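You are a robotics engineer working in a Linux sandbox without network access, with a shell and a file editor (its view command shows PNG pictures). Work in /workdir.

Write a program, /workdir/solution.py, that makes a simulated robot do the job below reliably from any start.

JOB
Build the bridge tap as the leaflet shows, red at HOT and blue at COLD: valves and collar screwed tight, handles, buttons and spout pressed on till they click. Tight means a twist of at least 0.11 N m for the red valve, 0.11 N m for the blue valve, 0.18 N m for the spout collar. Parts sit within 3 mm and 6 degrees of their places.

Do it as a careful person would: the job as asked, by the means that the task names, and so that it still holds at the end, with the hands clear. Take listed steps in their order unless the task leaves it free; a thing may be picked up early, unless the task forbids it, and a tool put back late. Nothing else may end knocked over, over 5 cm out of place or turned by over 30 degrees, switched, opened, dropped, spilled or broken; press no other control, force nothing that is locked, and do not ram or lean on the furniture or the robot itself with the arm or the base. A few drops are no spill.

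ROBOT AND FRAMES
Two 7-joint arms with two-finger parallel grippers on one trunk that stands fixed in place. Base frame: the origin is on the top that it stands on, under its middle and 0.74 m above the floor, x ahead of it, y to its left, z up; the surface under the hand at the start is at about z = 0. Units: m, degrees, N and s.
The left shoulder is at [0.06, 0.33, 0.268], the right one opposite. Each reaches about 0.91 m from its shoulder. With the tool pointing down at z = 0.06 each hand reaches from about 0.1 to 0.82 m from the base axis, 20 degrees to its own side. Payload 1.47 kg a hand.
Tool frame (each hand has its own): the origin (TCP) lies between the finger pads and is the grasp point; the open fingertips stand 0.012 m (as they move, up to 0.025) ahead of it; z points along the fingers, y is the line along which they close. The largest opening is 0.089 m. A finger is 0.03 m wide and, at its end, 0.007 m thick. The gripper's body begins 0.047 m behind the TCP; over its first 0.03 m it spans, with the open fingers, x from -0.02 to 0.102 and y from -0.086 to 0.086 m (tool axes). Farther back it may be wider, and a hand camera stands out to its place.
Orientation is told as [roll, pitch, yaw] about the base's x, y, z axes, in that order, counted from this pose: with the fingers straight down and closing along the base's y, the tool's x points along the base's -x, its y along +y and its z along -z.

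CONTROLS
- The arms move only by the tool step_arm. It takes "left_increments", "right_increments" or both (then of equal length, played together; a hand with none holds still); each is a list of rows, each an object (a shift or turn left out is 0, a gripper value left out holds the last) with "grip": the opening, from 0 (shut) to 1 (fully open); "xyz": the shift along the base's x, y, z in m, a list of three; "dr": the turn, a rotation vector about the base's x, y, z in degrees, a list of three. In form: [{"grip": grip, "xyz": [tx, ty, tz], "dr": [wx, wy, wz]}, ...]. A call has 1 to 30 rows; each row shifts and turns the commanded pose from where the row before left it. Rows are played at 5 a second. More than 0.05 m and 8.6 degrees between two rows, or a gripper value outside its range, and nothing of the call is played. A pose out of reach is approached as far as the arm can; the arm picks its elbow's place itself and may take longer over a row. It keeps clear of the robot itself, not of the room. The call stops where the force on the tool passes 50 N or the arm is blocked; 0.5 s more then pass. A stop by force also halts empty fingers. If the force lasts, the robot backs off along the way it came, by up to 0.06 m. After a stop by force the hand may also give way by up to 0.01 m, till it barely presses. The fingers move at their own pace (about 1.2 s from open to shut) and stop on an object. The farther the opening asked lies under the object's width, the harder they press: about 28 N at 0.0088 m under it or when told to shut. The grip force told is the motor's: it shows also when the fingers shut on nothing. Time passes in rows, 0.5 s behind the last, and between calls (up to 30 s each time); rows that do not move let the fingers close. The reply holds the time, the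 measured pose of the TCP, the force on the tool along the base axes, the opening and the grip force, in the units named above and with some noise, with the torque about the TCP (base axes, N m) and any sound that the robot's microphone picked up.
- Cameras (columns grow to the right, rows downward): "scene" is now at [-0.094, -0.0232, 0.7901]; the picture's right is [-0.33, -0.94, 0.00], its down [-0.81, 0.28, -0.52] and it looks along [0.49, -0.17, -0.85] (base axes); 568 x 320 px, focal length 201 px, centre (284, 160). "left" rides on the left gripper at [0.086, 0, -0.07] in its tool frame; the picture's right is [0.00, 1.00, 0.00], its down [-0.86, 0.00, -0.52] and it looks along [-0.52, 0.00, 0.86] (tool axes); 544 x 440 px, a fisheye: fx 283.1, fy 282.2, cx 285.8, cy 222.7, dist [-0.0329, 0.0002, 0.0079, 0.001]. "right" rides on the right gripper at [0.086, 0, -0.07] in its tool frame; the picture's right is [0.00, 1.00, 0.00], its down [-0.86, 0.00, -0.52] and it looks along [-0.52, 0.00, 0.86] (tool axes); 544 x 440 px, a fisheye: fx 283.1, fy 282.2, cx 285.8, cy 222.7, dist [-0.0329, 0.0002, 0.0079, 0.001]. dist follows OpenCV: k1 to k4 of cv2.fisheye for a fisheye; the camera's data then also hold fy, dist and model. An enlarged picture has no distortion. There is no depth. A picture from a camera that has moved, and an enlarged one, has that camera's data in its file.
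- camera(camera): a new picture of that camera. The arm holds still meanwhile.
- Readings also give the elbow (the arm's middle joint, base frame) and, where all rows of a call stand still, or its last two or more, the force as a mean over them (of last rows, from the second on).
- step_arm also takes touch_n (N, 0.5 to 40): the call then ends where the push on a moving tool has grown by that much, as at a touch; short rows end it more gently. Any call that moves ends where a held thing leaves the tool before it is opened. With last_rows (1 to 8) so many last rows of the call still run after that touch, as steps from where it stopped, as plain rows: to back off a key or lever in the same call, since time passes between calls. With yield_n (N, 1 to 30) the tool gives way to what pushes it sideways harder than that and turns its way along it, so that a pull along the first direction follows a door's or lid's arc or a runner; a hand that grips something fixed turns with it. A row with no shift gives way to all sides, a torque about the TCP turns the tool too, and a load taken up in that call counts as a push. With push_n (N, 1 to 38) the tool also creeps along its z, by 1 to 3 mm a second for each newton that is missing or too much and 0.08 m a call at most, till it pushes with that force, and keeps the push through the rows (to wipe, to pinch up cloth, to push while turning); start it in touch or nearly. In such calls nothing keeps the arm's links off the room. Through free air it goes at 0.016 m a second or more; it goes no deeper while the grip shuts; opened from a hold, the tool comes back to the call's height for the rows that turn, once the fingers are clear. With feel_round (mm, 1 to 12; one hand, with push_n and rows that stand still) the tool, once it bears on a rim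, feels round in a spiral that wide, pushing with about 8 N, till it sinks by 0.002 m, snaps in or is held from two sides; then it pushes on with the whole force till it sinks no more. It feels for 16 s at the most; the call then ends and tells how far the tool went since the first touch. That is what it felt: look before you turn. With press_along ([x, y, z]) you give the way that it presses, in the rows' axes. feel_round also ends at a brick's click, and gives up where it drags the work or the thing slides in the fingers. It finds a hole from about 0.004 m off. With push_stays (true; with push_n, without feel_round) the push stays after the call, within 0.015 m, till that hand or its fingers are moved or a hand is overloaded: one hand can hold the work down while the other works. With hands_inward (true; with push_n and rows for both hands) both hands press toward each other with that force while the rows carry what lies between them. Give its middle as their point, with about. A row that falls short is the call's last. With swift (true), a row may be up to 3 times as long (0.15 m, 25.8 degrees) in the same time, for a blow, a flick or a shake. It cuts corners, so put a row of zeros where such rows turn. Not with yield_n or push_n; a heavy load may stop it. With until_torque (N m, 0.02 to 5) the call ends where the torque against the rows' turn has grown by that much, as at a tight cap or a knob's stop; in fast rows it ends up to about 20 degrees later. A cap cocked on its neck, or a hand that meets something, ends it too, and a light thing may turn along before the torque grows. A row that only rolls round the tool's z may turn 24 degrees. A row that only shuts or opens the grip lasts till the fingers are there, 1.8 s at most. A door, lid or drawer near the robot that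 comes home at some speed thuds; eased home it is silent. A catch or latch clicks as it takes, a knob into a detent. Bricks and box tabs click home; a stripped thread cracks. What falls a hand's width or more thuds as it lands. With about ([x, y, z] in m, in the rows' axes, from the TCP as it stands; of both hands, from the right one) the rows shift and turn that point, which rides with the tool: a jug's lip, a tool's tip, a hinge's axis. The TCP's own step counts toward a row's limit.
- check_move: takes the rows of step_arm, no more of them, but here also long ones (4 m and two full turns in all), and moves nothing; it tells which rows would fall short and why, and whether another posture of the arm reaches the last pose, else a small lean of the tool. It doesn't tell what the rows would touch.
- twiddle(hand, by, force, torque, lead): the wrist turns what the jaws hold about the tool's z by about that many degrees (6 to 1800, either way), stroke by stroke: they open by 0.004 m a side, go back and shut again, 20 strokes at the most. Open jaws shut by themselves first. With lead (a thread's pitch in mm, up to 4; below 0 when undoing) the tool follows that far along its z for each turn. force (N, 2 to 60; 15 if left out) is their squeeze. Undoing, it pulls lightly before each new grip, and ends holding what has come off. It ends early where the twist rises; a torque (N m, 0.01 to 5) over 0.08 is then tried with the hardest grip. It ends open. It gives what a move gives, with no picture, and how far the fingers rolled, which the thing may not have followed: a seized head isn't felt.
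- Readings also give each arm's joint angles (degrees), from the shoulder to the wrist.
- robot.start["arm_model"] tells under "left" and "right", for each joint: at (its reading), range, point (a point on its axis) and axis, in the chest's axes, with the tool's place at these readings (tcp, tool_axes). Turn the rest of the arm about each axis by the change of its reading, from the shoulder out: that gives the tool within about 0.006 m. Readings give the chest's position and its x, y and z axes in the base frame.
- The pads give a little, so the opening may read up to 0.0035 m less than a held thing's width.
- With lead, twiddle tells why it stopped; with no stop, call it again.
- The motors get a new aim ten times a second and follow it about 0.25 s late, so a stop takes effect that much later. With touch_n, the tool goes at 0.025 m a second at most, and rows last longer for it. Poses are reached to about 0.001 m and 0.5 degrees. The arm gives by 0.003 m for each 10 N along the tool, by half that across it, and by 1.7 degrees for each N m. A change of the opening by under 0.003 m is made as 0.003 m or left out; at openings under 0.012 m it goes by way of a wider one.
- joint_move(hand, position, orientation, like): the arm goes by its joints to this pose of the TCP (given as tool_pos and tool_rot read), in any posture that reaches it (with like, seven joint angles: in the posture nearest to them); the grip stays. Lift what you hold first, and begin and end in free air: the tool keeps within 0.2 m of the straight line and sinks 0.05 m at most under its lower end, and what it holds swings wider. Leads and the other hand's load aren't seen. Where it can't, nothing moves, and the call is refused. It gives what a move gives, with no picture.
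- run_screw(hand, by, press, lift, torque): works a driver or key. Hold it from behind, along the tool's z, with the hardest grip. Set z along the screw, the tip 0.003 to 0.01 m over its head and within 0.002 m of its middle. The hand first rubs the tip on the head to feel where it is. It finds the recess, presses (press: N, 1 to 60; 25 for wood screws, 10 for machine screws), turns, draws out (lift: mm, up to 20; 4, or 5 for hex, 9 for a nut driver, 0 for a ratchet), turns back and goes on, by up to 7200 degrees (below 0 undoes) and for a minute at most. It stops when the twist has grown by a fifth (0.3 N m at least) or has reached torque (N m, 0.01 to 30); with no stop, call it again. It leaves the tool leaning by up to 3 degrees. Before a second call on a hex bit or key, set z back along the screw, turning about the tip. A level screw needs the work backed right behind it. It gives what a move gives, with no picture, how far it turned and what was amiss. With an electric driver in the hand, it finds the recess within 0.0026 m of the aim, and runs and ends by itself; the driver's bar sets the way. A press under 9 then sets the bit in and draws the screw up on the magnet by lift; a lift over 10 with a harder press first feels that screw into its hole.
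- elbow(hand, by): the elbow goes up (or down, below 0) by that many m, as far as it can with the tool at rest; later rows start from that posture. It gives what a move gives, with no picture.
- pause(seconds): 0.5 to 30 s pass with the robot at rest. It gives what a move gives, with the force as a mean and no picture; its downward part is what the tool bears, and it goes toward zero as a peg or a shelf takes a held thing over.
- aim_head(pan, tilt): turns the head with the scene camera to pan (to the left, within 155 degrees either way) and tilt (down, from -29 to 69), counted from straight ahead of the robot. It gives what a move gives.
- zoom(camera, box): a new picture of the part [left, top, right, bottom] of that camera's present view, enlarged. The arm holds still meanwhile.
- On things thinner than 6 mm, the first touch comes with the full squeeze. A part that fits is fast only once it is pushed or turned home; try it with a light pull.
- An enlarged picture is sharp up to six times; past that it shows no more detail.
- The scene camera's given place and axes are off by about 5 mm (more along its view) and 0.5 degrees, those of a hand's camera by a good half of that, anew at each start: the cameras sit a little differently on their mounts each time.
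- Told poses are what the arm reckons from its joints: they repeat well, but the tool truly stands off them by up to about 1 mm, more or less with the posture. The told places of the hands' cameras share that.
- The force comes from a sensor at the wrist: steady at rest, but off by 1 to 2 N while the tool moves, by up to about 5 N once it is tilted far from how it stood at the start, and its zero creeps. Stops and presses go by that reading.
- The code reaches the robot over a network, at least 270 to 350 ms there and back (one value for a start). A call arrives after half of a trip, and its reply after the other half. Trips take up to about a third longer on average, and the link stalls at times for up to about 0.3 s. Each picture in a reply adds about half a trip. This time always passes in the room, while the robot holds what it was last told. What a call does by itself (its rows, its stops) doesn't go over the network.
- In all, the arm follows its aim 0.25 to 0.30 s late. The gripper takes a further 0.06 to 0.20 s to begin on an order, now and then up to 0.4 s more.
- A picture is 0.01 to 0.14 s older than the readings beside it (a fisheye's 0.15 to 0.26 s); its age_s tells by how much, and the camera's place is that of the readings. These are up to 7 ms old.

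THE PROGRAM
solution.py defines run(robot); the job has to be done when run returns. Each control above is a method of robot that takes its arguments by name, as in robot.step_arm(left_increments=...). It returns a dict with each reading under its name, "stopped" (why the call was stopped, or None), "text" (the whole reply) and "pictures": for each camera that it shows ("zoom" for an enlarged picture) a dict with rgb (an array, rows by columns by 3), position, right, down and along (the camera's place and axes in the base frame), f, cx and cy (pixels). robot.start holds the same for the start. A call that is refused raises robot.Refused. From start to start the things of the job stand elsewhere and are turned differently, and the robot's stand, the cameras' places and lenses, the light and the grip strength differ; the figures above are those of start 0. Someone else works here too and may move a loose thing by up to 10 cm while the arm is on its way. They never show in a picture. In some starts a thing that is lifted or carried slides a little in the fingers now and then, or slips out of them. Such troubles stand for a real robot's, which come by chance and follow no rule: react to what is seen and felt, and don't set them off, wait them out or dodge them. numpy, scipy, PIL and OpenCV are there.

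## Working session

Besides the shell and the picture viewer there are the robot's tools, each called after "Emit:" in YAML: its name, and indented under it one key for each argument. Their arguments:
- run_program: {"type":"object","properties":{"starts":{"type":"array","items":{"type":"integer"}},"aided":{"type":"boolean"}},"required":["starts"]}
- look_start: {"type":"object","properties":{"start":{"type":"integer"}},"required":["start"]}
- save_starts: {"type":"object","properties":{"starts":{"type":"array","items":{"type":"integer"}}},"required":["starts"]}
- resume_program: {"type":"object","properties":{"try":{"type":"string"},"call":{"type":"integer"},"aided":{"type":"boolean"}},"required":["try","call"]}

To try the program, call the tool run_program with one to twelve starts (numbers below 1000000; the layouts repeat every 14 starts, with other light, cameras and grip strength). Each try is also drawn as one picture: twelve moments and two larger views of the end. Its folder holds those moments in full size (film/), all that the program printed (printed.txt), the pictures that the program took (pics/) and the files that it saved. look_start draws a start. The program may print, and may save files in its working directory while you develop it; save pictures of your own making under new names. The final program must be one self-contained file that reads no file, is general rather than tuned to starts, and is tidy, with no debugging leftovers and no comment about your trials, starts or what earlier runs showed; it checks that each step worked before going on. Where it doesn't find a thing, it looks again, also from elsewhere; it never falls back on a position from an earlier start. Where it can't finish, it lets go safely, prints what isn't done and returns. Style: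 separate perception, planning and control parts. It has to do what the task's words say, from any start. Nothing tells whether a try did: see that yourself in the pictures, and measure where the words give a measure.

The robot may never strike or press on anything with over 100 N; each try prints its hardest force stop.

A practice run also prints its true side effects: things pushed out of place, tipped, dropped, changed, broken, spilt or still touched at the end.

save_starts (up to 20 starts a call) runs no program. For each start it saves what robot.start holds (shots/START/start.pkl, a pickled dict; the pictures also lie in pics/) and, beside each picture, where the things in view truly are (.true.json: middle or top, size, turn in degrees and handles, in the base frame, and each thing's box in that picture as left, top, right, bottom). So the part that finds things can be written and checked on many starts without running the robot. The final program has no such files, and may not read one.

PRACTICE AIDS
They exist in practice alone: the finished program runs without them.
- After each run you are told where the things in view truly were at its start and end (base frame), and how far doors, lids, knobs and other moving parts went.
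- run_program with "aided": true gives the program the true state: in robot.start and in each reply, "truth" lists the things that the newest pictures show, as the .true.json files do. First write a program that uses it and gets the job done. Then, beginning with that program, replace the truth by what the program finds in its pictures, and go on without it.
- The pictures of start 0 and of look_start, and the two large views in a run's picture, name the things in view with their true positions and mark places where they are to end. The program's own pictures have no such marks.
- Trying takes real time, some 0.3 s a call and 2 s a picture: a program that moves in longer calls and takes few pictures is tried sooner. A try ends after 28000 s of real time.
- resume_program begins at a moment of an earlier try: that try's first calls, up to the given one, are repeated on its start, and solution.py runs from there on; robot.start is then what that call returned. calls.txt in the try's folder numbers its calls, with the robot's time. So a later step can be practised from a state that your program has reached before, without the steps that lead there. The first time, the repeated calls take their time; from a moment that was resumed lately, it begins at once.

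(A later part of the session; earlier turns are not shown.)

View /workdir/runs/054_start129/film.png

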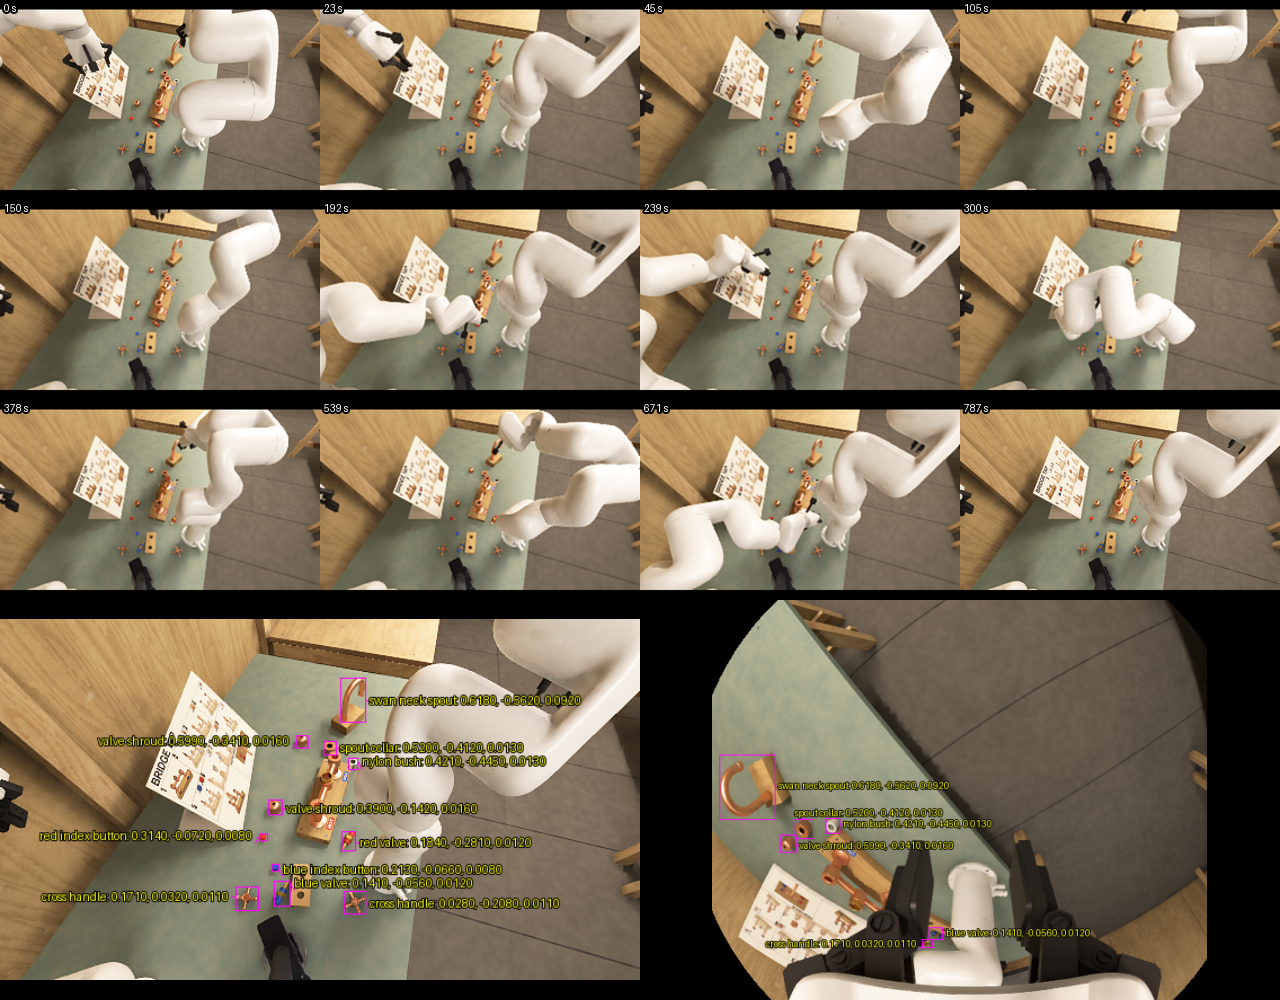

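```bash
cd /workdir && cat src/j_job.py
```

```text
# ======================================================================
# THE JOB
# ======================================================================

ATTEMPTS = 9
PLAY, LEAST_PLAY = 0.012, 0.007
CLEAR = 0.035
# Where a part is aimed, one try after another: mm off its seat along the line of sight and across it.
AIMS = ((0, 0), (0, 0), (-1.4, 0), (1.4, 0), (0, 1.2), (0, -1.2))


def matched(kind, T, model):
    """The pose model, turned about its axis as near to T as the look of a thing of this kind allows."""
    off = heading((model[:3, :3].T @ T[:3, :3])[:, 0])
    return model @ turned(UP, off - wrap(off, kind.period) if kind.period > 60 else off)


class Porter:
    """Picks parts up, carries them and puts them down on the table."""

    def __init__(self, crew):
        self.crew, self.world, self.hands = crew, crew.world, crew.hands
        self.feet = np.vstack([np.zeros(3), self.world.feet])

    def obstacles(self, girth, without=None):
        """What stands on the table, with the robot's feet as posts of some radius."""
        things = [thing for thing in self.world.things if thing is not without]
        return Obstacles(blocks_of(things) + [(pose(foot), (0, 0, 0.3), girth) for foot in self.feet])

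    def spots(self, avoid):
        return free_spots(self.world.table, self.obstacles(0.13), self.world.tap.place[:3, 3], self.feet, avoid)

    def transfers(self, thing, holds, goal_sets, rise, fine):
        """The ways in which the hands can take a thing to the first set of goals that is within their reach."""
        for goals in goal_sets:
            found = []
            for hand, hold in itertools.product(self.hands, holds):
                gap = hold.width + (LEAST_PLAY if fine else PLAY)
                spaces = self.crew.space(hand, gap), self.crew.space(hand, gap, None, finger_cover(hold.least), thing)
                found.append((hand, plan_transfer(*spaces, hand.joints, thing, hold, goals, rise, fine)))
            if any(transfer.hold for _, transfer in found):
                return found
        return []

    def found_again(self, hand, thing):
        """A thing as the hand above it sees it, or None."""
        view = hand.look(thing.middle, max(0.07, thing.kind.shape.radius))
        if self.world.upset(thing):
            seen = self.world.reconsider([view], thing)
        else:
            found = [seen for seen in self.world.update(view) if seen.kind is thing.kind]
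            seen = min(found, key=lambda seen: apart(seen.middle, thing.middle), default=None)
        if seen is None or apart(seen.middle, thing.middle) > (0.05 if seen.trust > 1 else 0.012):
            self.crew.wonder_about(thing.middle)
            return None
        return seen

    def as_planned(self, hand, seen, thing, transfer):
        """Whether a thing that is seen anew can still be taken as was planned."""
        if np.linalg.norm(seen.middle - thing.middle) > 0.012 or angle(seen.place[:3, 2], thing.place[:3, 2]) > 15:
            return False
        seen.place = matched(seen.kind, thing.place, seen.place)
        return self.crew.space(hand, transfer.gap).hand_clearance((seen.place @ transfer.grasp)[None])[0] > -0.0012

    def pick(self, hand, thing, transfer):
        """Takes a thing up."""
        tool, hold = thing.place @ transfer.grasp, transfer.hold
        hand.glide(backed(tool, thing.kind.standoff))
        hand.creep(tool, 0.003)
        hand.grip(0)
        if not hold.fits(hand.gap):
            hand.grip(transfer.gap)
            self.world.fallen.add(thing.kind)
            raise Trouble(f"the {thing.kind.name} did not come between the fingers as it should")
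        self.world.forget(thing)
        place = inverse(hand.tool) @ thing.place
        place[1, 3] = inverse(transfer.grasp)[1, 3]
        hand.load = Thing(thing.kind, place)
        way = thing.place[:3, 2] if thing.place[2, 2] > 0.8 else UP
        hand.glide(shifted(hand.target, way * HOVER), 0.012)
        self.look_at_load(hand)

    def look_at_load(self, hand, view=None):
        """Finds how a part sits in the fingers now; true if it was made out."""
        held = hand.held
        view = view or hand.look(apply(held.place, UP * 0.02) if held.kind is SPOUT else held.middle, 0.045)
        tool = view.screens[0][1]
        thing, share = in_fingers(view, Thing(held.kind, tool @ hand.load.place), tool)
        if share > 0.5:
            hand.load = Thing(held.kind, inverse(tool) @ thing.place)
        return share > 0.5

    def carry(self, hand, goals, rise, gap, graces=(0, 0.002, 0.004)):
        """Takes a held part to above one of the goals, or to above one that is higher by a grace; gives it."""
        space = self.crew.space(hand, gap, load=finger_cover(hand.gap))
        for grace in graces:
            lifted = pose(UP * grace) @ goals
            goal, posture, _ = plan_placing(space, hand.joints, hand.load.kind, inverse(hand.load.place), lifted, rise)
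            if goal is not None:
                self.crew.send(hand, posture)
                return goal
        raise NoWay(f"the {hand.load.kind.name} cannot be set down as it is held")

    def put_down(self, hand, goals, gap, graces=(0, 0.002, 0.004)):
        goal = self.carry(hand, goals, HOVER, gap, graces)
        known = self.look_at_load(hand)
        tool = goal @ inverse(hand.load.place)
        hand.glide(raised(tool, 0.02), 0.02 if known else 0.005, touch_n=3)
        hand.glide(raised(tool, -0.006 - apply(goal, hand.load.kind.shape.cloud)[:, 2].min()), 0.003, touch_n=2.5)
        thing = hand.let_go(gap)
        self.world.loose.append(Thing(thing.kind, thing.place, 1.0))
        if thing.place[2, 2] < 0.95 or not known:
            self.world.fallen.add(thing.kind)

    def drag(self, thing):
        """Draws a thing that cannot be gripped clear of its neighbours, with the shut fingertips on its top."""
        top, shifts = plan_drag(thing, self.obstacles(0.07, thing), self.world.table)
        for shift in shifts:
            tools = [touching(top + off * shift + UP * 0.001, axes)
                     for off in (0, 0.12) for axes in leant(np.eye(4), [0], range(0, 360, 30))]
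            with contextlib.suppress(NoWay):
                hand, chain = self.crew.visit([[raised(T, HOVER), T, shifted(T, shift)] for T in tools], 0, thing)
                seen = self.found_again(hand, thing)
                if seen and apart(seen.middle, thing.middle) < 0.012:
                    tool = shifted(chain[1], seen.middle - thing.middle)
                    hand.glide(raised(tool, 0.012))
                    hand.glide(raised(tool, -0.006), 0.002, touch_n=4)
                    hand.glide(shifted(hand.target, shift), 0.003, push_n=5)
                    hand.glide(raised(hand.target, HOVER), 0.01)
                    seen.place = shifted(seen.place, shift)
                    self.world.fallen.add(thing.kind)
                return
        raise NoWay(f"the {thing.kind.name} cannot be reached")

    def recover(self):
        """Gets the hands free and clear of things, and sets down what they still hold."""
        for hand in self.hands:
            for _ in range(3):
                with contextlib.suppress(Trouble):
                    self.free(hand)
                    break

    def free(self, hand):
        load, hand.load = hand.load, None
        hand.play([{}] * 5)
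        if load and hand.empty:
            self.world.fallen.add(load.kind)
            self.crew.wonder_about(hand.tool[:3, 3])
        elif load:
            hand.load = load
        elif hand.reading("grasp_force") > 5 and not hand.empty:
            hand.grip(hand.gap + LEAST_PLAY)
        for _ in range(1 if hand.load else 3):
            if self.crew.space(hand, 0).hand_clearance(hand.tool[None])[0] < 0.015:
                hand.glide(raised(hand.tool, HOVER) if hand.load else backed(hand.tool, 0.04), 0.005, touch_n=15)
        if hand.load:
            self.unload(hand)

    def unload(self, hand):
        """Puts a held part down: in a pose that it can keep, or else as it hangs when the tool points down."""
        self.look_at_load(hand)
        kind, spots, gap = hand.load.kind, self.spots(np.zeros(3)), hand.gap + PLAY
        for goals in put_downs(kind, spots):
            with contextlib.suppress(NoWay):
                return self.put_down(hand, goals, gap)
        hanging = poses_at(kind.shape, spots, [TOOL_DOWN @ hand.load.place[:3, :3]])
        self.put_down(hand, hanging, gap, (0, 0.004, 0.01, 0.02))


class Step:
    """One step of the leaflet: a part is fetched, set on its seat and made fast.

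    handled tells whether the part has been in a hand, screwed how far it was turned, and setbacks
    what has come of each way to fetch it, so that another is taken the next time.
    """

    def __init__(self, porter, seat):
        self.porter, self.crew, self.world = porter, porter.crew, porter.world
        self.seat, self.kind, self.clicks = seat, seat.kind, porter.crew.link.clicks
        self.handled, self.tight, self.screwed, self.vain_presses, self.resets = False, False, 0.0, 0, 0
        self.setbacks = collections.Counter()

    @property
    def mounted(self):
        return self.world.mounted.get(self.seat)

    @property
    def fast(self):
        return self.tight or self.seat.clicks and self.crew.link.clicks > self.clicks

    def do(self):
        """Does the step, and tries again where something goes wrong."""
        for attempt in range(ATTEMPTS):
            try:
                if self.handled:
                    self.review()
                if not self.mounted:
                    self.bring(attempt)
                if self.seat.pitch and not self.fast:
                    self.screw()
                if self.seat.clicks and not self.fast:
                    self.press()
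                return
            except Trouble as trouble:
                last = trouble
                print(f"Setback with the {self.seat.name}: {trouble}.")
                self.porter.recover()
        raise last

    # ---- Fetching ----

    def bring(self, attempt):
        """Fetches the part and sets it on its seat; if it cannot go there at once, it is first moved elsewhere."""
        porter, seen = self.porter, None
        for _ in range(8):
            thing, seen = seen or self.crew.locate(self.kind, attempt), None
            self.world.unsure = []
            hand, transfer, direct = self.choose(thing)
            if hand is None:
                porter.drag(thing)
                continue
            self.setbacks[hand, direct] += 0.7
            self.crew.send(hand, transfer.posture, transfer.gap)
            seen = porter.found_again(hand, thing)
            if seen and porter.as_planned(hand, seen, thing, transfer):
                porter.pick(hand, seen, transfer)
                self.handled = True
                if direct:
                    return self.insert(hand, transfer)
                porter.put_down(hand, transfer.goals, transfer.gap)
                self.setbacks.update({(either, False): 2 for either in porter.hands})
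                seen = None
        raise Trouble(f"the {self.kind.name} could not be picked up")

    def to_seat(self, thing, fine):
        """The ways to take a thing to the seat."""
        seat = self.seat
        goals = alike(self.kind, self.world.seat_pose(seat, seat.carried - OVERSHOOT))
        return self.porter.transfers(thing, self.kind.holds[:1], [goals], seat.mouth + CLEAR - seat.carried, fine)

    def to_table(self, thing, fine):
        """The ways to take a thing to a free spot; the spout is laid so that it can go on from there, if it can be."""
        kind, spots = self.kind, self.porter.spots(thing.middle)
        goal_sets = list(put_downs(kind, spots, 0.007 if fine and kind.falls else 0.0005))
        if kind is SPOUT:
            handy = (T for T in goal_sets[0] if T[2, 1] * thing.place[2, 1] > -0.5
                     and any(transfer.cost < 6 for _, transfer in self.to_seat(Thing(kind, T), False)))
            goal_sets.insert(0, np.array(list(itertools.islice(handy, 12))))
        return self.porter.transfers(thing, kind.holds, goal_sets, HOVER, fine)

    def to_open(self, thing):
        """The ways to pinch a small thing as it lies, and to take it to a free spot."""
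        goals = poses_at(self.kind.shape, self.porter.spots(thing.middle), [thing.place[:3, :3]], 0.005)
        return self.porter.transfers(thing, [] if self.kind.bed else [pinch_on(thing)], [goals], HOVER, True)

    def choose(self, thing, directs=(True, False)):
        """The hand and the transfer for a thing, and whether it goes to its seat or to a free spot; or Nones."""
        best, least, detour = (None, None, None), np.inf, 5 if self.kind is SPOUT else 2.2
        for fine, direct in itertools.product((False, True), directs):
            extra = {hand: 1.5 * fine + detour * (not direct) + self.setbacks[hand, direct] for hand in self.crew.hands}
            if least < min(extra.values()) + 1.3:
                continue
            for hand, transfer in (self.to_seat if direct else self.to_table)(thing, fine):
                cost = transfer.cost + extra[hand] + 10 * bool(transfer.hold and transfer.goals[0, 2, 2] < -0.9)
                if cost < least:
                    best, least = (hand, transfer, direct), cost
        if best[0] is None and False in directs:
            options = [(hand, transfer, False) for hand, transfer in self.to_open(thing) if transfer.hold]
            return min(options, key=lambda option: option[1].cost + self.setbacks[option[0], False], default=best)
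        return best

    # ---- Setting in ----

    def aim(self, hand, offset):
        """Lines the held part up just above its seat, or an offset from there; gives how much higher the seat seems."""
        seat, world = self.seat, self.world
        for _ in range(4):
            mouth = world.seat_pose(seat, seat.mouth)[:3, 3]
            view = hand.look((hand.held.place[:3, 3] + mouth) / 2 + UP * 0.006, 0.055)
            if not self.porter.look_at_load(hand, view) and not self.porter.look_at_load(hand):
                raise Trouble(f"the {self.kind.name} was not made out in the fingers")
            rise, share = world.align(view, seat, [hand.held.screen])
            if share <= 0.4:
                rise, share = world.align(hand.look(mouth, 0.11), seat, [hand.held.screen])
            if share <= 0.4:
                raise Trouble("the tap was not made out")
            goal = matched(self.kind, hand.held.place, world.seat_pose(seat, seat.mouth + rise + 0.012))
            goal = shifted(goal, spin(UP, heading(mouth - view.eye)) @ np.r_[offset, 0] * MM)
            step = difference(goal, hand.held.place)
            hand.glide(goal @ inverse(hand.load.place), 0.01)
            if np.linalg.norm(step[:3]) < 0.003 and np.linalg.norm(step[3:]) < np.radians(3):
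                break
        return rise

    def set_in(self, hand, hold, rise):
        """Lowers the held part, and presses it home if it clicks and is held firmly; true if it went in.

        A part that is not held firmly must not bear on anything on the way, as it would tip in the fingers and jam.
        """
        seat, zero = self.seat, hand.force
        if not hand.lower(hand.held.place[2, 3] - rise - seat.carried, 0.0045 if hold.firm and seat.clicks else 0.002):
            return False
        if hold.firm:
            return not seat.clicks or hand.press(zero)
        return (hand.force - zero)[2] < 5 or hand.held.place[2, 3] - rise < seat.carried + 0.0005

    def insert(self, hand, transfer):
        """Takes the held part to its seat and leaves it there.

        A part that is not held firmly also counts as in if its seat guides it to one place from different starts.
        """
        seat, tries = self.seat, []
        self.porter.carry(hand, transfer.goals, seat.mouth + CLEAR - seat.carried, transfer.gap)
        hand.creep(raised(hand.target, -0.012))
        for offset in AIMS:
            rise = self.aim(hand, offset)
            start = hand.target[:3, 3]
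            if self.set_in(hand, transfer.hold, rise):
                break
            end = hand.tool[:3, 3]
            if any(apart(start, a) > 0.001 and np.linalg.norm(end - b) < 0.0006 for a, b in tries):
                break
            tries += [] if transfer.hold.firm else [(start, end)]
            hand.relieve()
            hand.glide(raised(hand.target, start[2] - hand.target[2, 3]), 0.005)
        else:
            raise Trouble(f"the {seat.name} did not go in")
        if seat.carried > seat.rest + 0.002:
            hand.glide(raised(hand.target, seat.rest - seat.carried), 0.002, touch_n=2.5)
        self.world.unsure = [hand.held]
        hand.let_go(transfer.gap)
        self.check(hand)

    # ---- Checking ----

    def see(self, hand):
        """The part on the seat as a hand sees it from where it is, or None.

        If it sits right, it counts as mounted from then on.
        """
        world, seat, kind = self.world, self.seat, self.kind
        height = seat.home if self.fast else max(seat.home, seat.rest - self.screwed / 360 * seat.pitch)
        meant = Thing(kind, world.seat_pose(seat, height))
        world.mounted.pop(seat, None)
        view = hand.look(meant.middle, 0.11) if kind is SPOUT else hand.look(apply(meant.place, UP * 0.015), 0.06)
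        rise, _ = world.align(view, seat, [meant.screen])
        thing = world.on_seat(view, seat, rise) or (meant if self.fast else None)
        world.unsure, leeway = [thing or meant], 0.009 if kind is SPOUT else 0.003
        if thing and seat.home - leeway < thing.place[2, 3] < height + leeway and angle(thing.place[:3, 2], UP) < 6:
            self.accept(pose(meant.place[:3, 3], axes_from(UP, thing.place[:3, 0])))
        return thing

    def accept(self, place):
        """Counts the part as mounted at a pose, unless it is the spout and does not point as on the leaflet."""
        swivel = wrap(heading(place[:3, 0]) - heading(self.world.seat_pose(self.seat, 0)[:3, 0]))
        if self.kind is not SPOUT or abs(swivel) < 5.5:
            self.world.mounted[self.seat], self.world.unsure = Thing(self.kind, place), []

    def check(self, hand):
        """Makes sure that the part sits right."""
        thing = self.see(hand)
        if not self.mounted:
            raise Trouble(f"the {self.seat.name} " + ("does not sit right" if thing else "is not on its seat"))

    def hover(self, place, point, gap):
        """Takes a hand to above a point of a thing, upright if it can; gives it and the pose that touches the point."""
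        first = self.crew.rng.uniform(0, 60)
        for leans in ([0], [-25, 25], [-45, 45]):
            turns = np.arange(0, 360, 90) if any(leans) else first + np.arange(0, 360, 60)
            tools = [touching(apply(place, point), axes) for axes in leant(place, leans, turns)]
            with contextlib.suppress(NoWay):
                hand, chain = self.crew.visit([[raised(T, HOVER), raised(T, 0.003)] for T in tools], gap)
                return hand, raised(chain[0], -HOVER)
        raise NoWay(f"neither hand can get above the {self.seat.name}")

    def review(self):
        """After trouble: looks at the seat anew, and lifts a part that is askew there and sets it in again."""
        place = self.world.seat_pose(self.seat, self.seat.mouth)
        thing = self.see(self.hover(place, UP * (self.kind.height + 0.005), 0.05)[0])
        if thing is None:
            self.handled, self.screwed = False, 0.0
            self.world.fallen.add(self.kind)
            if self.kind is SPOUT:
                self.world.unsure = []
            return
        if not self.mounted and (self.fast or self.screwed > 180):
            self.accept(thing.place)
        if not self.mounted or self.vain_presses >= 2:
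            self.reset(thing)

    def reset(self, thing):
        """Lifts a part that is askew on its seat and sets it in again.

        If the fingers cannot right it, or if that was tried in vain, it is put on the table to be fetched anew.
        """
        directs = (True, False) if self.kind.holds[0].firm and self.resets % 2 == 0 else (False,)
        thing.trust, self.vain_presses, self.resets, self.world.unsure = 1.0, 0, self.resets + 1, []
        self.world.mounted.pop(self.seat, None)
        self.world.loose.append(thing)
        self.world.fallen.add(self.kind)
        try:
            hand, transfer, direct = self.choose(thing, directs)
            if hand is None:
                raise NoWay(f"the {self.seat.name} is askew and cannot be gripped")
            self.crew.send(hand, transfer.posture, transfer.gap)
            self.porter.pick(hand, thing, transfer)
        except Trouble:
            self.world.forget(thing)
            self.world.unsure = [thing]
            raise
        self.clicks = self.crew.link.clicks
        if direct:
            self.insert(hand, transfer)
        else:
            self.porter.put_down(hand, transfer.goals, transfer.gap)

    # ---- Making fast ----

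    def grips(self):
        """The tool poses from which the part on its seat can be turned."""
        height, step = (0.0225, 60) if self.kind.period else (0.01, 20)
        return np.array([from_above(self.mounted.place @ turned(UP, turn), height, self.kind.holds[0].least)
                         for turn in range(0, 360, step)])

    def screw(self):
        """Screws the part tight, stroke by stroke."""
        crew, gap = self.crew, self.kind.holds[0].width + 0.009
        plans = [(hand, *plan_strokes(crew.space(hand, gap), hand.joints, self.grips(), self.kind.standoff))
                 for hand in crew.hands]
        hand, _, posture, stroke = min(plans, key=lambda plan: plan[1])
        if posture is None:
            raise NoWay(f"the {self.seat.name} cannot be reached for turning")
        crew.send(hand, posture, gap)
        self.check(hand)
        grip = max(self.grips(), key=lambda T: T[:3, 0] @ hand.tool[:3, 0])
        if not self.kind.period:
            grip = pose(grip[:3, 3], axes_from(-UP, hand.tool[:3, 0]))
        hand.glide(raised(grip, 0.035))
        hand.creep(grip)
        while not self.tight:
            went = self.stroke(hand, stroke)
            hand.grip(gap)
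            if not self.tight:
                hand.turn(-went, 0, 24)
        hand.glide(raised(hand.target, self.kind.standoff), 0.01)
        self.check(hand)

    def stroke(self, hand, stroke):
        """Grips the part and turns it through a stroke or till it is tight: briskly at first, by feel near the end."""
        seat, zero, went, before = self.seat, hand.reading("moment")[2], 0.0, self.screwed
        thread = (seat.rest - seat.home) / seat.pitch * 360
        if before > thread + 400:
            self.screwed = 0.0
            raise Trouble(f"the {seat.name} does not get tight")
        hand.grip(0)
        if not self.kind.holds[0].fits(hand.gap):
            raise Trouble(f"the {seat.name} was not gripped as it should be")
        twist, easy = 0.0, 4
        while went < stroke - 2.5 and not self.tight:
            free = min(stroke, thread - 60 - before) - went
            if free > 15 and easy >= 4:
                went, easy = went + hand.turn(free, seat.pitch, 20, until_torque=0.1), 0
            else:
                step = 5 if twist < 0.05 else 3 if twist < seat.tight else 1.2
                went += hand.turn(min(stroke - went, step), seat.pitch, 20)
                twist = hand.reading("moment")[2] - zero
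                easy = easy + 1 if twist < 0.05 else 0
            self.screwed, self.tight = before + went, twist > 2.4 * seat.tight
        return went

    def press(self):
        """Presses the part home with the shut fingertips."""
        summit = np.array([SUMMIT[0] if self.kind is SPOUT else 0, 0, self.kind.height])
        hand, tool = self.hover(self.mounted.place, summit, 0)
        self.check(hand)
        tool, zero = touching(apply(self.mounted.place, summit), tool[:3, :3]), hand.force
        hand.glide(raised(tool, 0.015))
        hand.glide(raised(tool, -0.008), 0.003, touch_n=4)
        hand.press(zero)
        hand.glide(raised(tool, HOVER))
        self.check(hand)
        if not self.fast:
            self.vain_presses += 1
            raise Trouble(f"the {self.seat.name} did not click")


def run(robot):
    todo, crew = list(SEATS), None
    try:
        crew = Crew(robot)
        crew.survey()
        while todo:
            Step(Porter(crew), todo[0]).do()
            todo.pop(0)
        print("The tap is built.")
    except Trouble as trouble:
        print(f"Stopped because {trouble}. Not done: {', '.join(seat.name for seat in todo)}.")
    for hand in crew.hands if crew else ():
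        with contextlib.suppress(Trouble):
            crew.park(hand)
```

```bash
cd /workdir && cat src/e_arm.py src/f_plan.py; cat exp/resume2.py
```

```text
# ======================================================================
# PLANNING
# ======================================================================

MOST_LEAN_BACK = 68
# Postures with the arm in an upright plane and the tool pointing down, high over the table.
# The last one is tucked in so far that the arm can swing past the mast.
POISED = np.array([(0, -38, 0, 122, 0, 94, 0), (0, -15, 0, 105, 0, 88, 0), (0, -52, 0, 110, 0, 112, 0)], float)


def screws(points, axes, degrees):
    """The motions (n x 7 x 4 x 4) that turn by these angles about the joints' axes."""
    R = Rotation.from_rotvec((axes * np.radians(degrees)[..., None]).reshape(-1, 3)).as_matrix()
    T = np.tile(np.eye(4), degrees.shape + (1, 1))
    T[..., :3, :3] = R.reshape(degrees.shape + (3, 3))
    T[..., :3, 3] = points - (T[..., :3, :3] @ points[..., None])[..., 0]
    return T


class Arm:
    """The kinematics of one arm. A posture is a row of seven joint angles in degrees."""

    def __init__(self, model, chest):
        self.points = apply(chest, model["point"])
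        self.axes = unit(np.array(model["axis"]) @ chest[:3, :3].T)
        self.home = chest @ pose(model["tcp"], axes_from(model["tool_axes"][2], model["tool_axes"][0]))
        back = self.frames(-np.array([model["at"]]))[0]
        self.points = np.array([apply(T, p) for T, p in zip(back, self.points)])
        self.axes = np.array([T[:3, :3] @ a for T, a in zip(back, self.axes)])
        self.home = back[7] @ self.home
        self.low, self.high = np.array(model["range"]).T
        self.low[1] = max(self.low[1], -MOST_LEAN_BACK)
        self.shoulder = self.points[0]
        self.sense, self.roll = np.sign(self.axes[0, 2]), np.sign(self.axes[6] @ self.home[:3, 2])
        mirror = (1, -np.sign(self.shoulder[1]), 1)
        links = [(link, beads(np.multiply(a, mirror), np.multiply(b, mirror), r)) for link, a, b, r in LINK_COVER]
        self.link = np.concatenate([np.full(len(spheres), link) for link, spheres in links])
        self.cover = np.vstack([spheres for _, spheres in links]) + np.r_[self.shoulder, 0]

    def frames(self, Q):
        """For each posture, the motion of each link away from the all-zero posture."""
        steps = screws(self.points, self.axes, np.asarray(Q, float))
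        F = [np.tile(np.eye(4), (len(Q), 1, 1))]
        for k in range(7):
            F.append(F[-1] @ steps[:, k])
        return np.stack(F, 1)

    def tool(self, Q):
        return self.frames(Q)[:, 7] @ self.home

    def slack(self, Q):
        """How far the joint nearest to one of its limits is from it."""
        return np.minimum(Q - self.low, self.high - Q).min(-1)

    def strain(self, Q):
        """A measure of how awkward postures are: near a limit or a dead point, or far from elbow-up."""
        ease = np.linalg.svd(self.jacobian(Q)[1], compute_uv=False)[:, -1]
        return (np.maximum(1 - self.slack(Q) / 30, 0) ** 2 * 2 + np.maximum(1 - ease / 0.08, 0) ** 2 * 4
                + (Q[:, 2] / 80) ** 2 + (Q[:, 4] / 240) ** 2)

    def spheres(self, posture, gap):
        """The cover of the whole arm and its gripper."""
        F, hand = self.frames([posture]), hand_cover(gap)
        hand = hand[(hand[:, 3] > 0.009) | (np.arange(len(hand)) % 4 == 0)]
        return np.vstack([place_cover(F, self.cover, self.link)[0],
                          np.c_[apply(F[0, 7] @ self.home, hand[:, :3]), hand[:, 3]]])

    def jacobian(self, Q):
        F = self.frames(Q)
        T = F[:, 7] @ self.home
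        axes = (F[:, :7, :3, :3] @ self.axes[..., None])[..., 0]
        points = (F[:, :7, :3, :3] @ self.points[..., None])[..., 0] + F[:, :7, :3, 3]
        return T, np.concatenate([np.cross(axes, T[:, None, :3, 3] - points), 0.3 * axes], 2).transpose(0, 2, 1)

    def solve(self, goals, Q, rounds=30, ease=0.0):
        """Postures near Q that put the tool at the goals, and which of them do.

        With ease, the spare freedom is used to draw the joints away from their limits.
        """
        Q = np.array(Q, float)
        goals = np.broadcast_to(goals, (len(Q), 4, 4))
        for step in range(rounds + 1):
            T, J = self.jacobian(Q)
            turn = Rotation.from_matrix(goals[:, :3, :3] @ T[:, :3, :3].transpose(0, 2, 1)).as_rotvec()
            error = np.c_[goals[:, :3, 3] - T[:, :3, 3], 0.3 * turn]
            size = np.linalg.norm(error, axis=1)
            if step == rounds or (not ease and size.max(initial=0) < 1e-4):
                return Q, size < 5e-4
            push = np.clip(self.low + 25 - Q, 0, 30) - np.clip(Q - self.high + 25, 0, 30)
            push = np.radians(push) * (ease if step < rounds - 6 else 0)
            damping = (1e-5 + 0.05 * size ** 2)[:, None, None] * np.eye(6)
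            rest = error[..., None] - J @ push[..., None]
            Jt = J.transpose(0, 2, 1)
            move = np.degrees(push + (Jt @ np.linalg.solve(J @ Jt + damping, rest))[..., 0])
            Q += move / np.maximum(1, np.abs(move).max(1, keepdims=True) / 25)
            if ease:
                Q[:, ::2] = wrap(Q[:, ::2])
                Q[:, 1::2] = np.clip(Q[:, 1::2], self.low[1::2], self.high[1::2])

    def poised(self, bearings):
        """The poised postures, turned to each of these compass angles: 3 x n x 7."""
        return POISED[:, None] + np.outer(wrap(self.sense * np.asarray(bearings)), np.eye(7)[0])

    def bearing(self, posture):
        """The compass angle of the wrist from the shoulder."""
        return heading(apply(self.frames([posture])[0, 5], self.points[5]) - self.shoulder)

    def seeds(self, goal):
        """Elbow-up postures that face the goal, to start the search from."""
        towards = heading(goal[:3, 3] - 0.2 * goal[:3, 2] - self.shoulder)
        near = apart(goal[:3, 3], self.shoulder) < 0.42
        wrists = ((0, 60), (90, 60), (-90, 60), (170, -50), (-170, -50), (0, -30))
        Q = np.array([[self.sense * (towards + swing), -35 if near else 10, -self.sense * swing,
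                       150 if near else 110, roll, bend, 0]
                      for swing in (0, -50, 50) for roll, bend in wrists], float)
        T = self.tool(Q)
        twist = np.arctan2(T[:, :3, 1] @ goal[:3, 0], T[:, :3, 0] @ goal[:3, 0])
        Q[:, 6] = np.degrees(twist) * self.roll
        Q[:, ::2] = wrap(Q[:, ::2])
        return Q


# Capsules that cover the right arm in its all-zero posture: link, both ends and radius,
# in mm from the shoulder. The left arm is its mirror image.
LINK_COVER = (
    (0, (0, 0, -250), (0, 0, -110), 52), (0, (0, 0, -275), (0, 0, -275), 66), (0, (-60, 0, -235), (-85, 0, -235), 30),
    (1, (0, 0, -100), (0, 0, -20), 51), (1, (0, -14, 0), (0, 30, 0), 53),
    (2, (0, 72, -5), (0, 72, 110), 51), (2, (0, 60, 110), (0, 0, 110), 50), (2, (0, 0, 110), (0, 0, 180), 47),
    (3, (0, 0, 180), (10, 10, 245), 46), (3, (10, 10, 245), (52, 25, 293), 47), (3, (52, 25, 293), (52, -40, 293), 49),
    (4, (52, -66, 293), (-22, -66, 372), 49), (4, (-22, -60, 372), (-22, -5, 378), 47),
    (4, (-25, 0, 378), (-25, 0, 480), 42),
    (5, (-25, -3, 480), (-25, -52, 565), 39), (5, (-25, -52, 565), (-25, -54, 640), 39),
    (6, (-25, -15, 635), (-25, 15, 635), 42), (6, (-25, 0, 640), (-101, 0, 632), 43),
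    (6, (-60, 0, 662), (-60, 0, 662), 43), (6, (-101, 0, 635), (-101, 0, 745), 41))


def beads(start, end, radius, spacing=0.7):
    """Spheres (x, y, z, radius in m) along a capsule that is given in mm."""
    count = 1 + int(np.ceil(np.linalg.norm(np.subtract(end, start)) / (radius * spacing)))
    return np.c_[np.linspace(start, end, count), np.full(count, radius)] * MM


def cover_of(shape, place):
    """Spheres around a shape that stands at this pose."""
    spheres = []
    for T, half, corner in shape.blocks:
        radius, length = np.hypot(*half[:2]) + corner, max(half[2] - corner / 2, 0)
        ends = apply(place @ T, [UP * length, -UP * length]) / MM
        spheres.append(beads(*ends, 1.12 * radius / MM, spacing=1.5))
    return np.vstack(spheres)


def finger_cover(gap):
    """Spheres that cover the ends of the fingers at an opening, in the tool frame."""
    half, tip = gap / 2 / MM, fingertip(gap) / MM
    return np.vstack([beads((x, side * (half + 3.5), tip - 3.8), (x, side * (half + 3.5), tip - 30), 4.0, spacing=1.4)
                      for side in (-1, 1) for x in (-12.5, -4, 4, 12.5)])


def hand_cover(gap):
    """Spheres that cover the gripper at an opening, in the tool frame."""
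    half, tip = gap / 2 / MM, fingertip(gap) / MM
    swing = np.arcsin((half - 9) / 55) + 0.4
    capsules = [((89, 0, -79), (89, 0, -79), 23), ((75, 0, -90), (40, 0, -115), 10),
                ((-46, 0, -82), (-46, 0, -98), 22), ((0, -14, -112), (0, 14, -112), 38),
                ((0, -42, -146), (0, 42, -146), 15), ((0, -18, -82), (0, 18, -82), 33),
                ((0, -26, -62), (0, 26, -62), 23)]
    for side in (-1, 1):
        knee = (0, side * (35 + 44 * np.sin(swing)), -91 + 44 * np.cos(swing))
        capsules += [((0, side * (half + 6), tip - 19), (0, side * (half + 10), tip - 44), 9.5),
                     ((0, side * (half + 12), tip - 48), knee, 14), (knee, (0, side * 35, -91), 13)]
    return np.vstack([beads(*capsule, spacing=1.4) for capsule in capsules] + [finger_cover(gap)])


def carried(spheres, poses):
    """The spheres (n x m x 4) at each of n poses."""
    moved = np.tile(spheres, (len(poses), 1, 1))
    moved[..., :3] = apply(poses, spheres[:, :3])
    return moved


def place_cover(frames, cover, link):
    """The spheres of a cover (n x m x 4) for n sets of link motions."""
    spheres = np.tile(cover, (len(frames), 1, 1))
    for k in np.unique(link):
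        spheres[:, link == k] = carried(cover[link == k], frames[:, k])
    return spheres


def between(a, b):
    """For each set of spheres in a, the least distance to the spheres b (one set, or one for each)."""
    p, q = a[..., :3], np.swapaxes(b[..., :3], -1, -2)
    squares = (p ** 2).sum(-1)[..., None] + (q ** 2).sum(-2)[..., None, :] - 2 * p @ q
    return (np.sqrt(np.abs(squares)) - a[..., 3:] - b[..., None, :, 3]).min((-1, -2))


# Roughly how far the arm's end moves for each degree of each joint.
JOINT_SWEEP = np.radians([0.55, 0.55, 0.45, 0.5, 0.25, 0.28, 0.1])
# The robot refuses to bring its own links nearer to each other than about this.
OWN_MARGIN = 0.018
# So many poses are tested at a time, which bounds the memory that it takes.
BATCH = 60


class Space:
    """The free space of one arm while the other stands still. Clearances are net of safety margins.

    Elbow and hand stay above floor, for as long as it is not known what stands on the table.
    """

    def __init__(self, arm, other, blocks, gap, load=None, floor=-1.0):
        self.arm, self.obstacles, self.other, self.floor = arm, Obstacles(blocks + MAST.blocks), other, floor
        self.gap, self.hand = gap, hand_cover(gap) if load is None else np.vstack([hand_cover(gap), load])
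        self.hand_margin = np.where(self.hand[:, 2] > -0.035, 0.001, 0.004)
        self.link = np.r_[arm.link, np.full(len(self.hand), 7)]
        self.cover = np.vstack([arm.cover, np.c_[apply(arm.home, self.hand[:, :3]), self.hand[:, 3]]])
        self.margin = np.r_[np.full(len(arm.link), 0.01), self.hand_margin]
        self.bulky = (self.cover[:, 3] > 0.009) | (np.arange(len(self.link)) % 4 == 0)

    def hand_clearance(self, tools):
        """The clearance of the gripper alone at these tool poses."""
        fixed, rooms = np.vstack([self.other, self.arm.cover[self.arm.link == 0]]), []
        for batch in np.array_split(tools, 1 + len(tools) // BATCH):
            spheres = carried(self.hand, batch)
            rooms.append(np.minimum((self.obstacles.clearance(spheres) - self.hand_margin).min(1),
                                    between(spheres[:, self.bulky[len(self.arm.link):]], fixed) - OWN_MARGIN))
        return np.concatenate(rooms)

    def within_reach(self, tools):
        return np.linalg.norm(tools[..., :3, 3] - 0.25 * tools[..., :3, 2] - self.arm.shoulder, axis=-1) < 0.76

    def clearance(self, Q):
        """The clearance of the whole arm in these postures."""
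        if len(Q) > BATCH:
            return np.concatenate([self.clearance(Q[k:k + BATCH]) for k in range(0, len(Q), BATCH)])
        spheres = place_cover(self.arm.frames(Q), self.cover, self.link)
        moving = self.link >= 2
        least = (self.obstacles.clearance(spheres[:, moving]) - self.margin[moving]).min(1)
        least = np.minimum(least, between(spheres[:, moving & self.bulky], self.other) - OWN_MARGIN)
        least = np.minimum(least, (spheres[..., 2] - spheres[..., 3])[:, self.link >= 3].min(1) - self.floor)
        for outer, inner in ((7, (0, 1, 2, 3, 4)), (6, (0, 1, 2)), (5, (0, 1)), (4, (0,))):
            a, b = spheres[:, (self.link == outer) & self.bulky], spheres[:, np.isin(self.link, inner)]
            least = np.minimum(least, between(a, b) - (OWN_MARGIN if outer >= 6 else 0.005))
        return least

    def narrowest(self, a, b, floor):
        """The least clearance on the joints' straight way between two postures, or one that is under a floor."""
        way, least = np.linspace(a, b, 2 + int(np.abs(b - a) @ JOINT_SWEEP / 0.02)), np.inf
        for k in range(min(3, len(way))):
            if least >= floor:
                least = min(least, self.clearance(way[k::3]).min())
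        return least

    def stepping_stones(self, start, goal):
        """Postures that are likely to help on a way: both ends lifted or drawn back, and poised ones between them."""
        ends, stones = np.array([start, goal]), []
        for end, T in zip(ends, self.arm.tool(ends)):
            inward = unit((self.arm.shoulder - T[:3, 3]) * (1, 1, 0))
            shifts = [UP * (height - T[2, 3]) for height in (0.15, 0.25, 0.35, 0.45) if height > T[2, 3]]
            shifts += [UP * 0.05, -0.05 * T[:3, 2], 0.1 * (UP - T[:3, 2]), 0.08 * (UP + inward)]
            postures, reached = self.arm.solve(np.array([shifted(T, shift) for shift in shifts]), [end] * len(shifts))
            stones += list(postures[reached])
        hubs = self.arm.poised(np.linspace(self.arm.bearing(start), self.arm.bearing(goal), 5))
        hubs[..., 6] = np.linspace(start[6], goal[6], 5)
        return np.vstack([*stones, *hubs, np.linspace(start, goal, 5)[1:-1]])

    def route(self, start, goal, rng):
        """Postures from start to goal between which the joints can go straight, or None.

        The way is the shortest through a net of postures. Till the net holds one, it is widened at random
        and less clearance is asked for.
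        """
        nodes, new, tested = np.array([start, goal]), self.stepping_stones(start, goal), {}
        for spread, wish in ((0.05, 15), (0.08, 15), (0.04, 8), (0.12, 8), (0.03, 2), (0.08, 2), (0.2, 2), (0.1, 2)):
            nodes = np.vstack([nodes, new[(self.arm.slack(new) > 3) & (self.clearance(new) > 0)]])
            way = self.shortest(nodes, wish * MM, tested)
            if way is not None:
                return way
            parents = np.r_[(0, 1) * 8, rng.integers(len(nodes), size=20)]
            new = nodes[parents] + rng.normal(0, spread, (len(parents), 7)) / JOINT_SWEEP
        return None

    def shortest(self, nodes, wish, tested):
        """The shortest way from the first node to the second, low links counting for more.

        It keeps as clear as is wished, or as its ends are. tested keeps the clearances of links between nodes.
        """
        low, rooms = 30 * np.maximum(0.16 - self.arm.tool(nodes)[:, 2, 3], 0), self.clearance(nodes)
        lengths = 0.1 + cdist(nodes * JOINT_SWEEP, nodes * JOINT_SWEEP, "cityblock") * (1 + np.maximum.outer(low, low))
        tightest = np.minimum.outer(rooms, rooms)
        lengths[tightest < min(wish, *rooms[:2])] = np.inf
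        need = np.minimum(wish, tightest - 0.002)
        for _ in range(120):
            for a, b in (link for link, room in tested.items() if room < need[link]):
                lengths[a, b] = lengths[b, a] = np.inf
            onward, way = dijkstra(lengths, indices=1, return_predecessors=True)[1], [0]
            if onward[0] < 0:
                break
            while way[-1] != 1:
                way.append(onward[way[-1]])
            for link in zip(way, way[1:]):
                if link not in tested:
                    tested[link] = self.narrowest(*nodes[list(link)], min(need[link], 0.002))
                if tested[link] < need[link]:
                    break
            else:
                return nodes[way]
        return None

    def postures(self, chains, now, steady=False):
        """For chains of tool poses (n x m x 4 x 4), the best posture to begin each with, and its cost.

        With steady, the last joint is to be near the middle of its range.
        """
        chains = np.asarray(chains)
        costs, best = np.full(len(chains), np.inf), np.zeros((len(chains), 7))
        live = np.flatnonzero(self.within_reach(chains).all(1)) if len(chains) else []
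        if len(live):
            live = live[self.hand_clearance(chains[live].reshape(-1, 4, 4)).reshape(len(live), -1).min(1) > 0]
        if len(live) == 0:
            return best, costs
        seeds = [np.vstack([now, self.arm.seeds(chains[i, 0])]) for i in live]
        owner = np.repeat(live, len(seeds[0]))
        Q, good = self.arm.solve(chains[owner, 0], np.vstack(seeds), rounds=24, ease=0.3)
        track, owner = Q[good, None], owner[good]
        for k in range(1, chains.shape[1]):
            Q, good = self.arm.solve(chains[owner, k], track[:, -1], rounds=8)
            good &= np.abs(Q - track[:, -1])[:, :6].max(1) < 35
            track, owner = np.concatenate([track, Q[:, None]], 1)[good], owner[good]
        good = self.arm.slack(track).min(1) > 6
        track, owner = track[good], owner[good]
        cost = self.arm.strain(track.reshape(-1, 7)).reshape(track.shape[:2]).mean(1)
        cost += np.abs(track[:, 0] - now) @ JOINT_SWEEP * 0.25 + steady * np.abs(track[:, 0, 6]) / 60
        while (cost < costs[owner] - 0.1).any():
            order = np.argsort(cost)
            order = order[cost[order] < costs[owner[order]] - 0.1]
            next_ = order[np.unique(owner[order], return_index=True)[1]]
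            room = self.clearance(track[next_].reshape(-1, 7)).reshape(len(next_), -1)
            total = cost[next_] + np.where(room > 0, 20 * np.maximum(0.015 - room, 0), np.inf).mean(1)
            better = total < costs[owner[next_]]
            best[owner[next_[better]]], costs[owner[next_[better]]] = track[next_[better], 0], total[better]
            for i in next_:
                cost[(owner == owner[i]) & (np.abs(track[:, 0] - track[i, 0]).max(1) < 8)] = np.inf
        return best, costs




# ---- practice harness: goes on from a moment of an earlier try, with a fresh survey ----
def _resumed(robot):
    number, index, last, lost = RESUME
    now = dict(robot.start); start = pickle.load(open('/workdir/shots/%d/start.pkl' % number, 'rb'))
    class Proxy:
        def __getattr__(s, a): return start if a == 'start' else getattr(robot, a)
    crew = Crew(Proxy()); crew.link.readings.update(now); _D['link'] = crew.link; _D['n'] = 0
    for h in crew.hands: h.target = h.tool
    w = crew.world; crew.survey()
    for s in SEATS[:index]: w.mounted[s] = Thing(s.kind, w.seat_pose(s, s.home))
    w.loose = [t for t in w.loose if w.needed(t.kind)]
    w.fallen.add(SEATS[index].kind); crew.wonder_about(np.array(lost))
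    try:
        for s in SEATS[index:last + 1]: Step(Porter(crew), s).do()
        print('done')
    except Trouble as t: print('Stopped', t)
    for h in crew.hands: crew.park(h)
_run = _resumed
```

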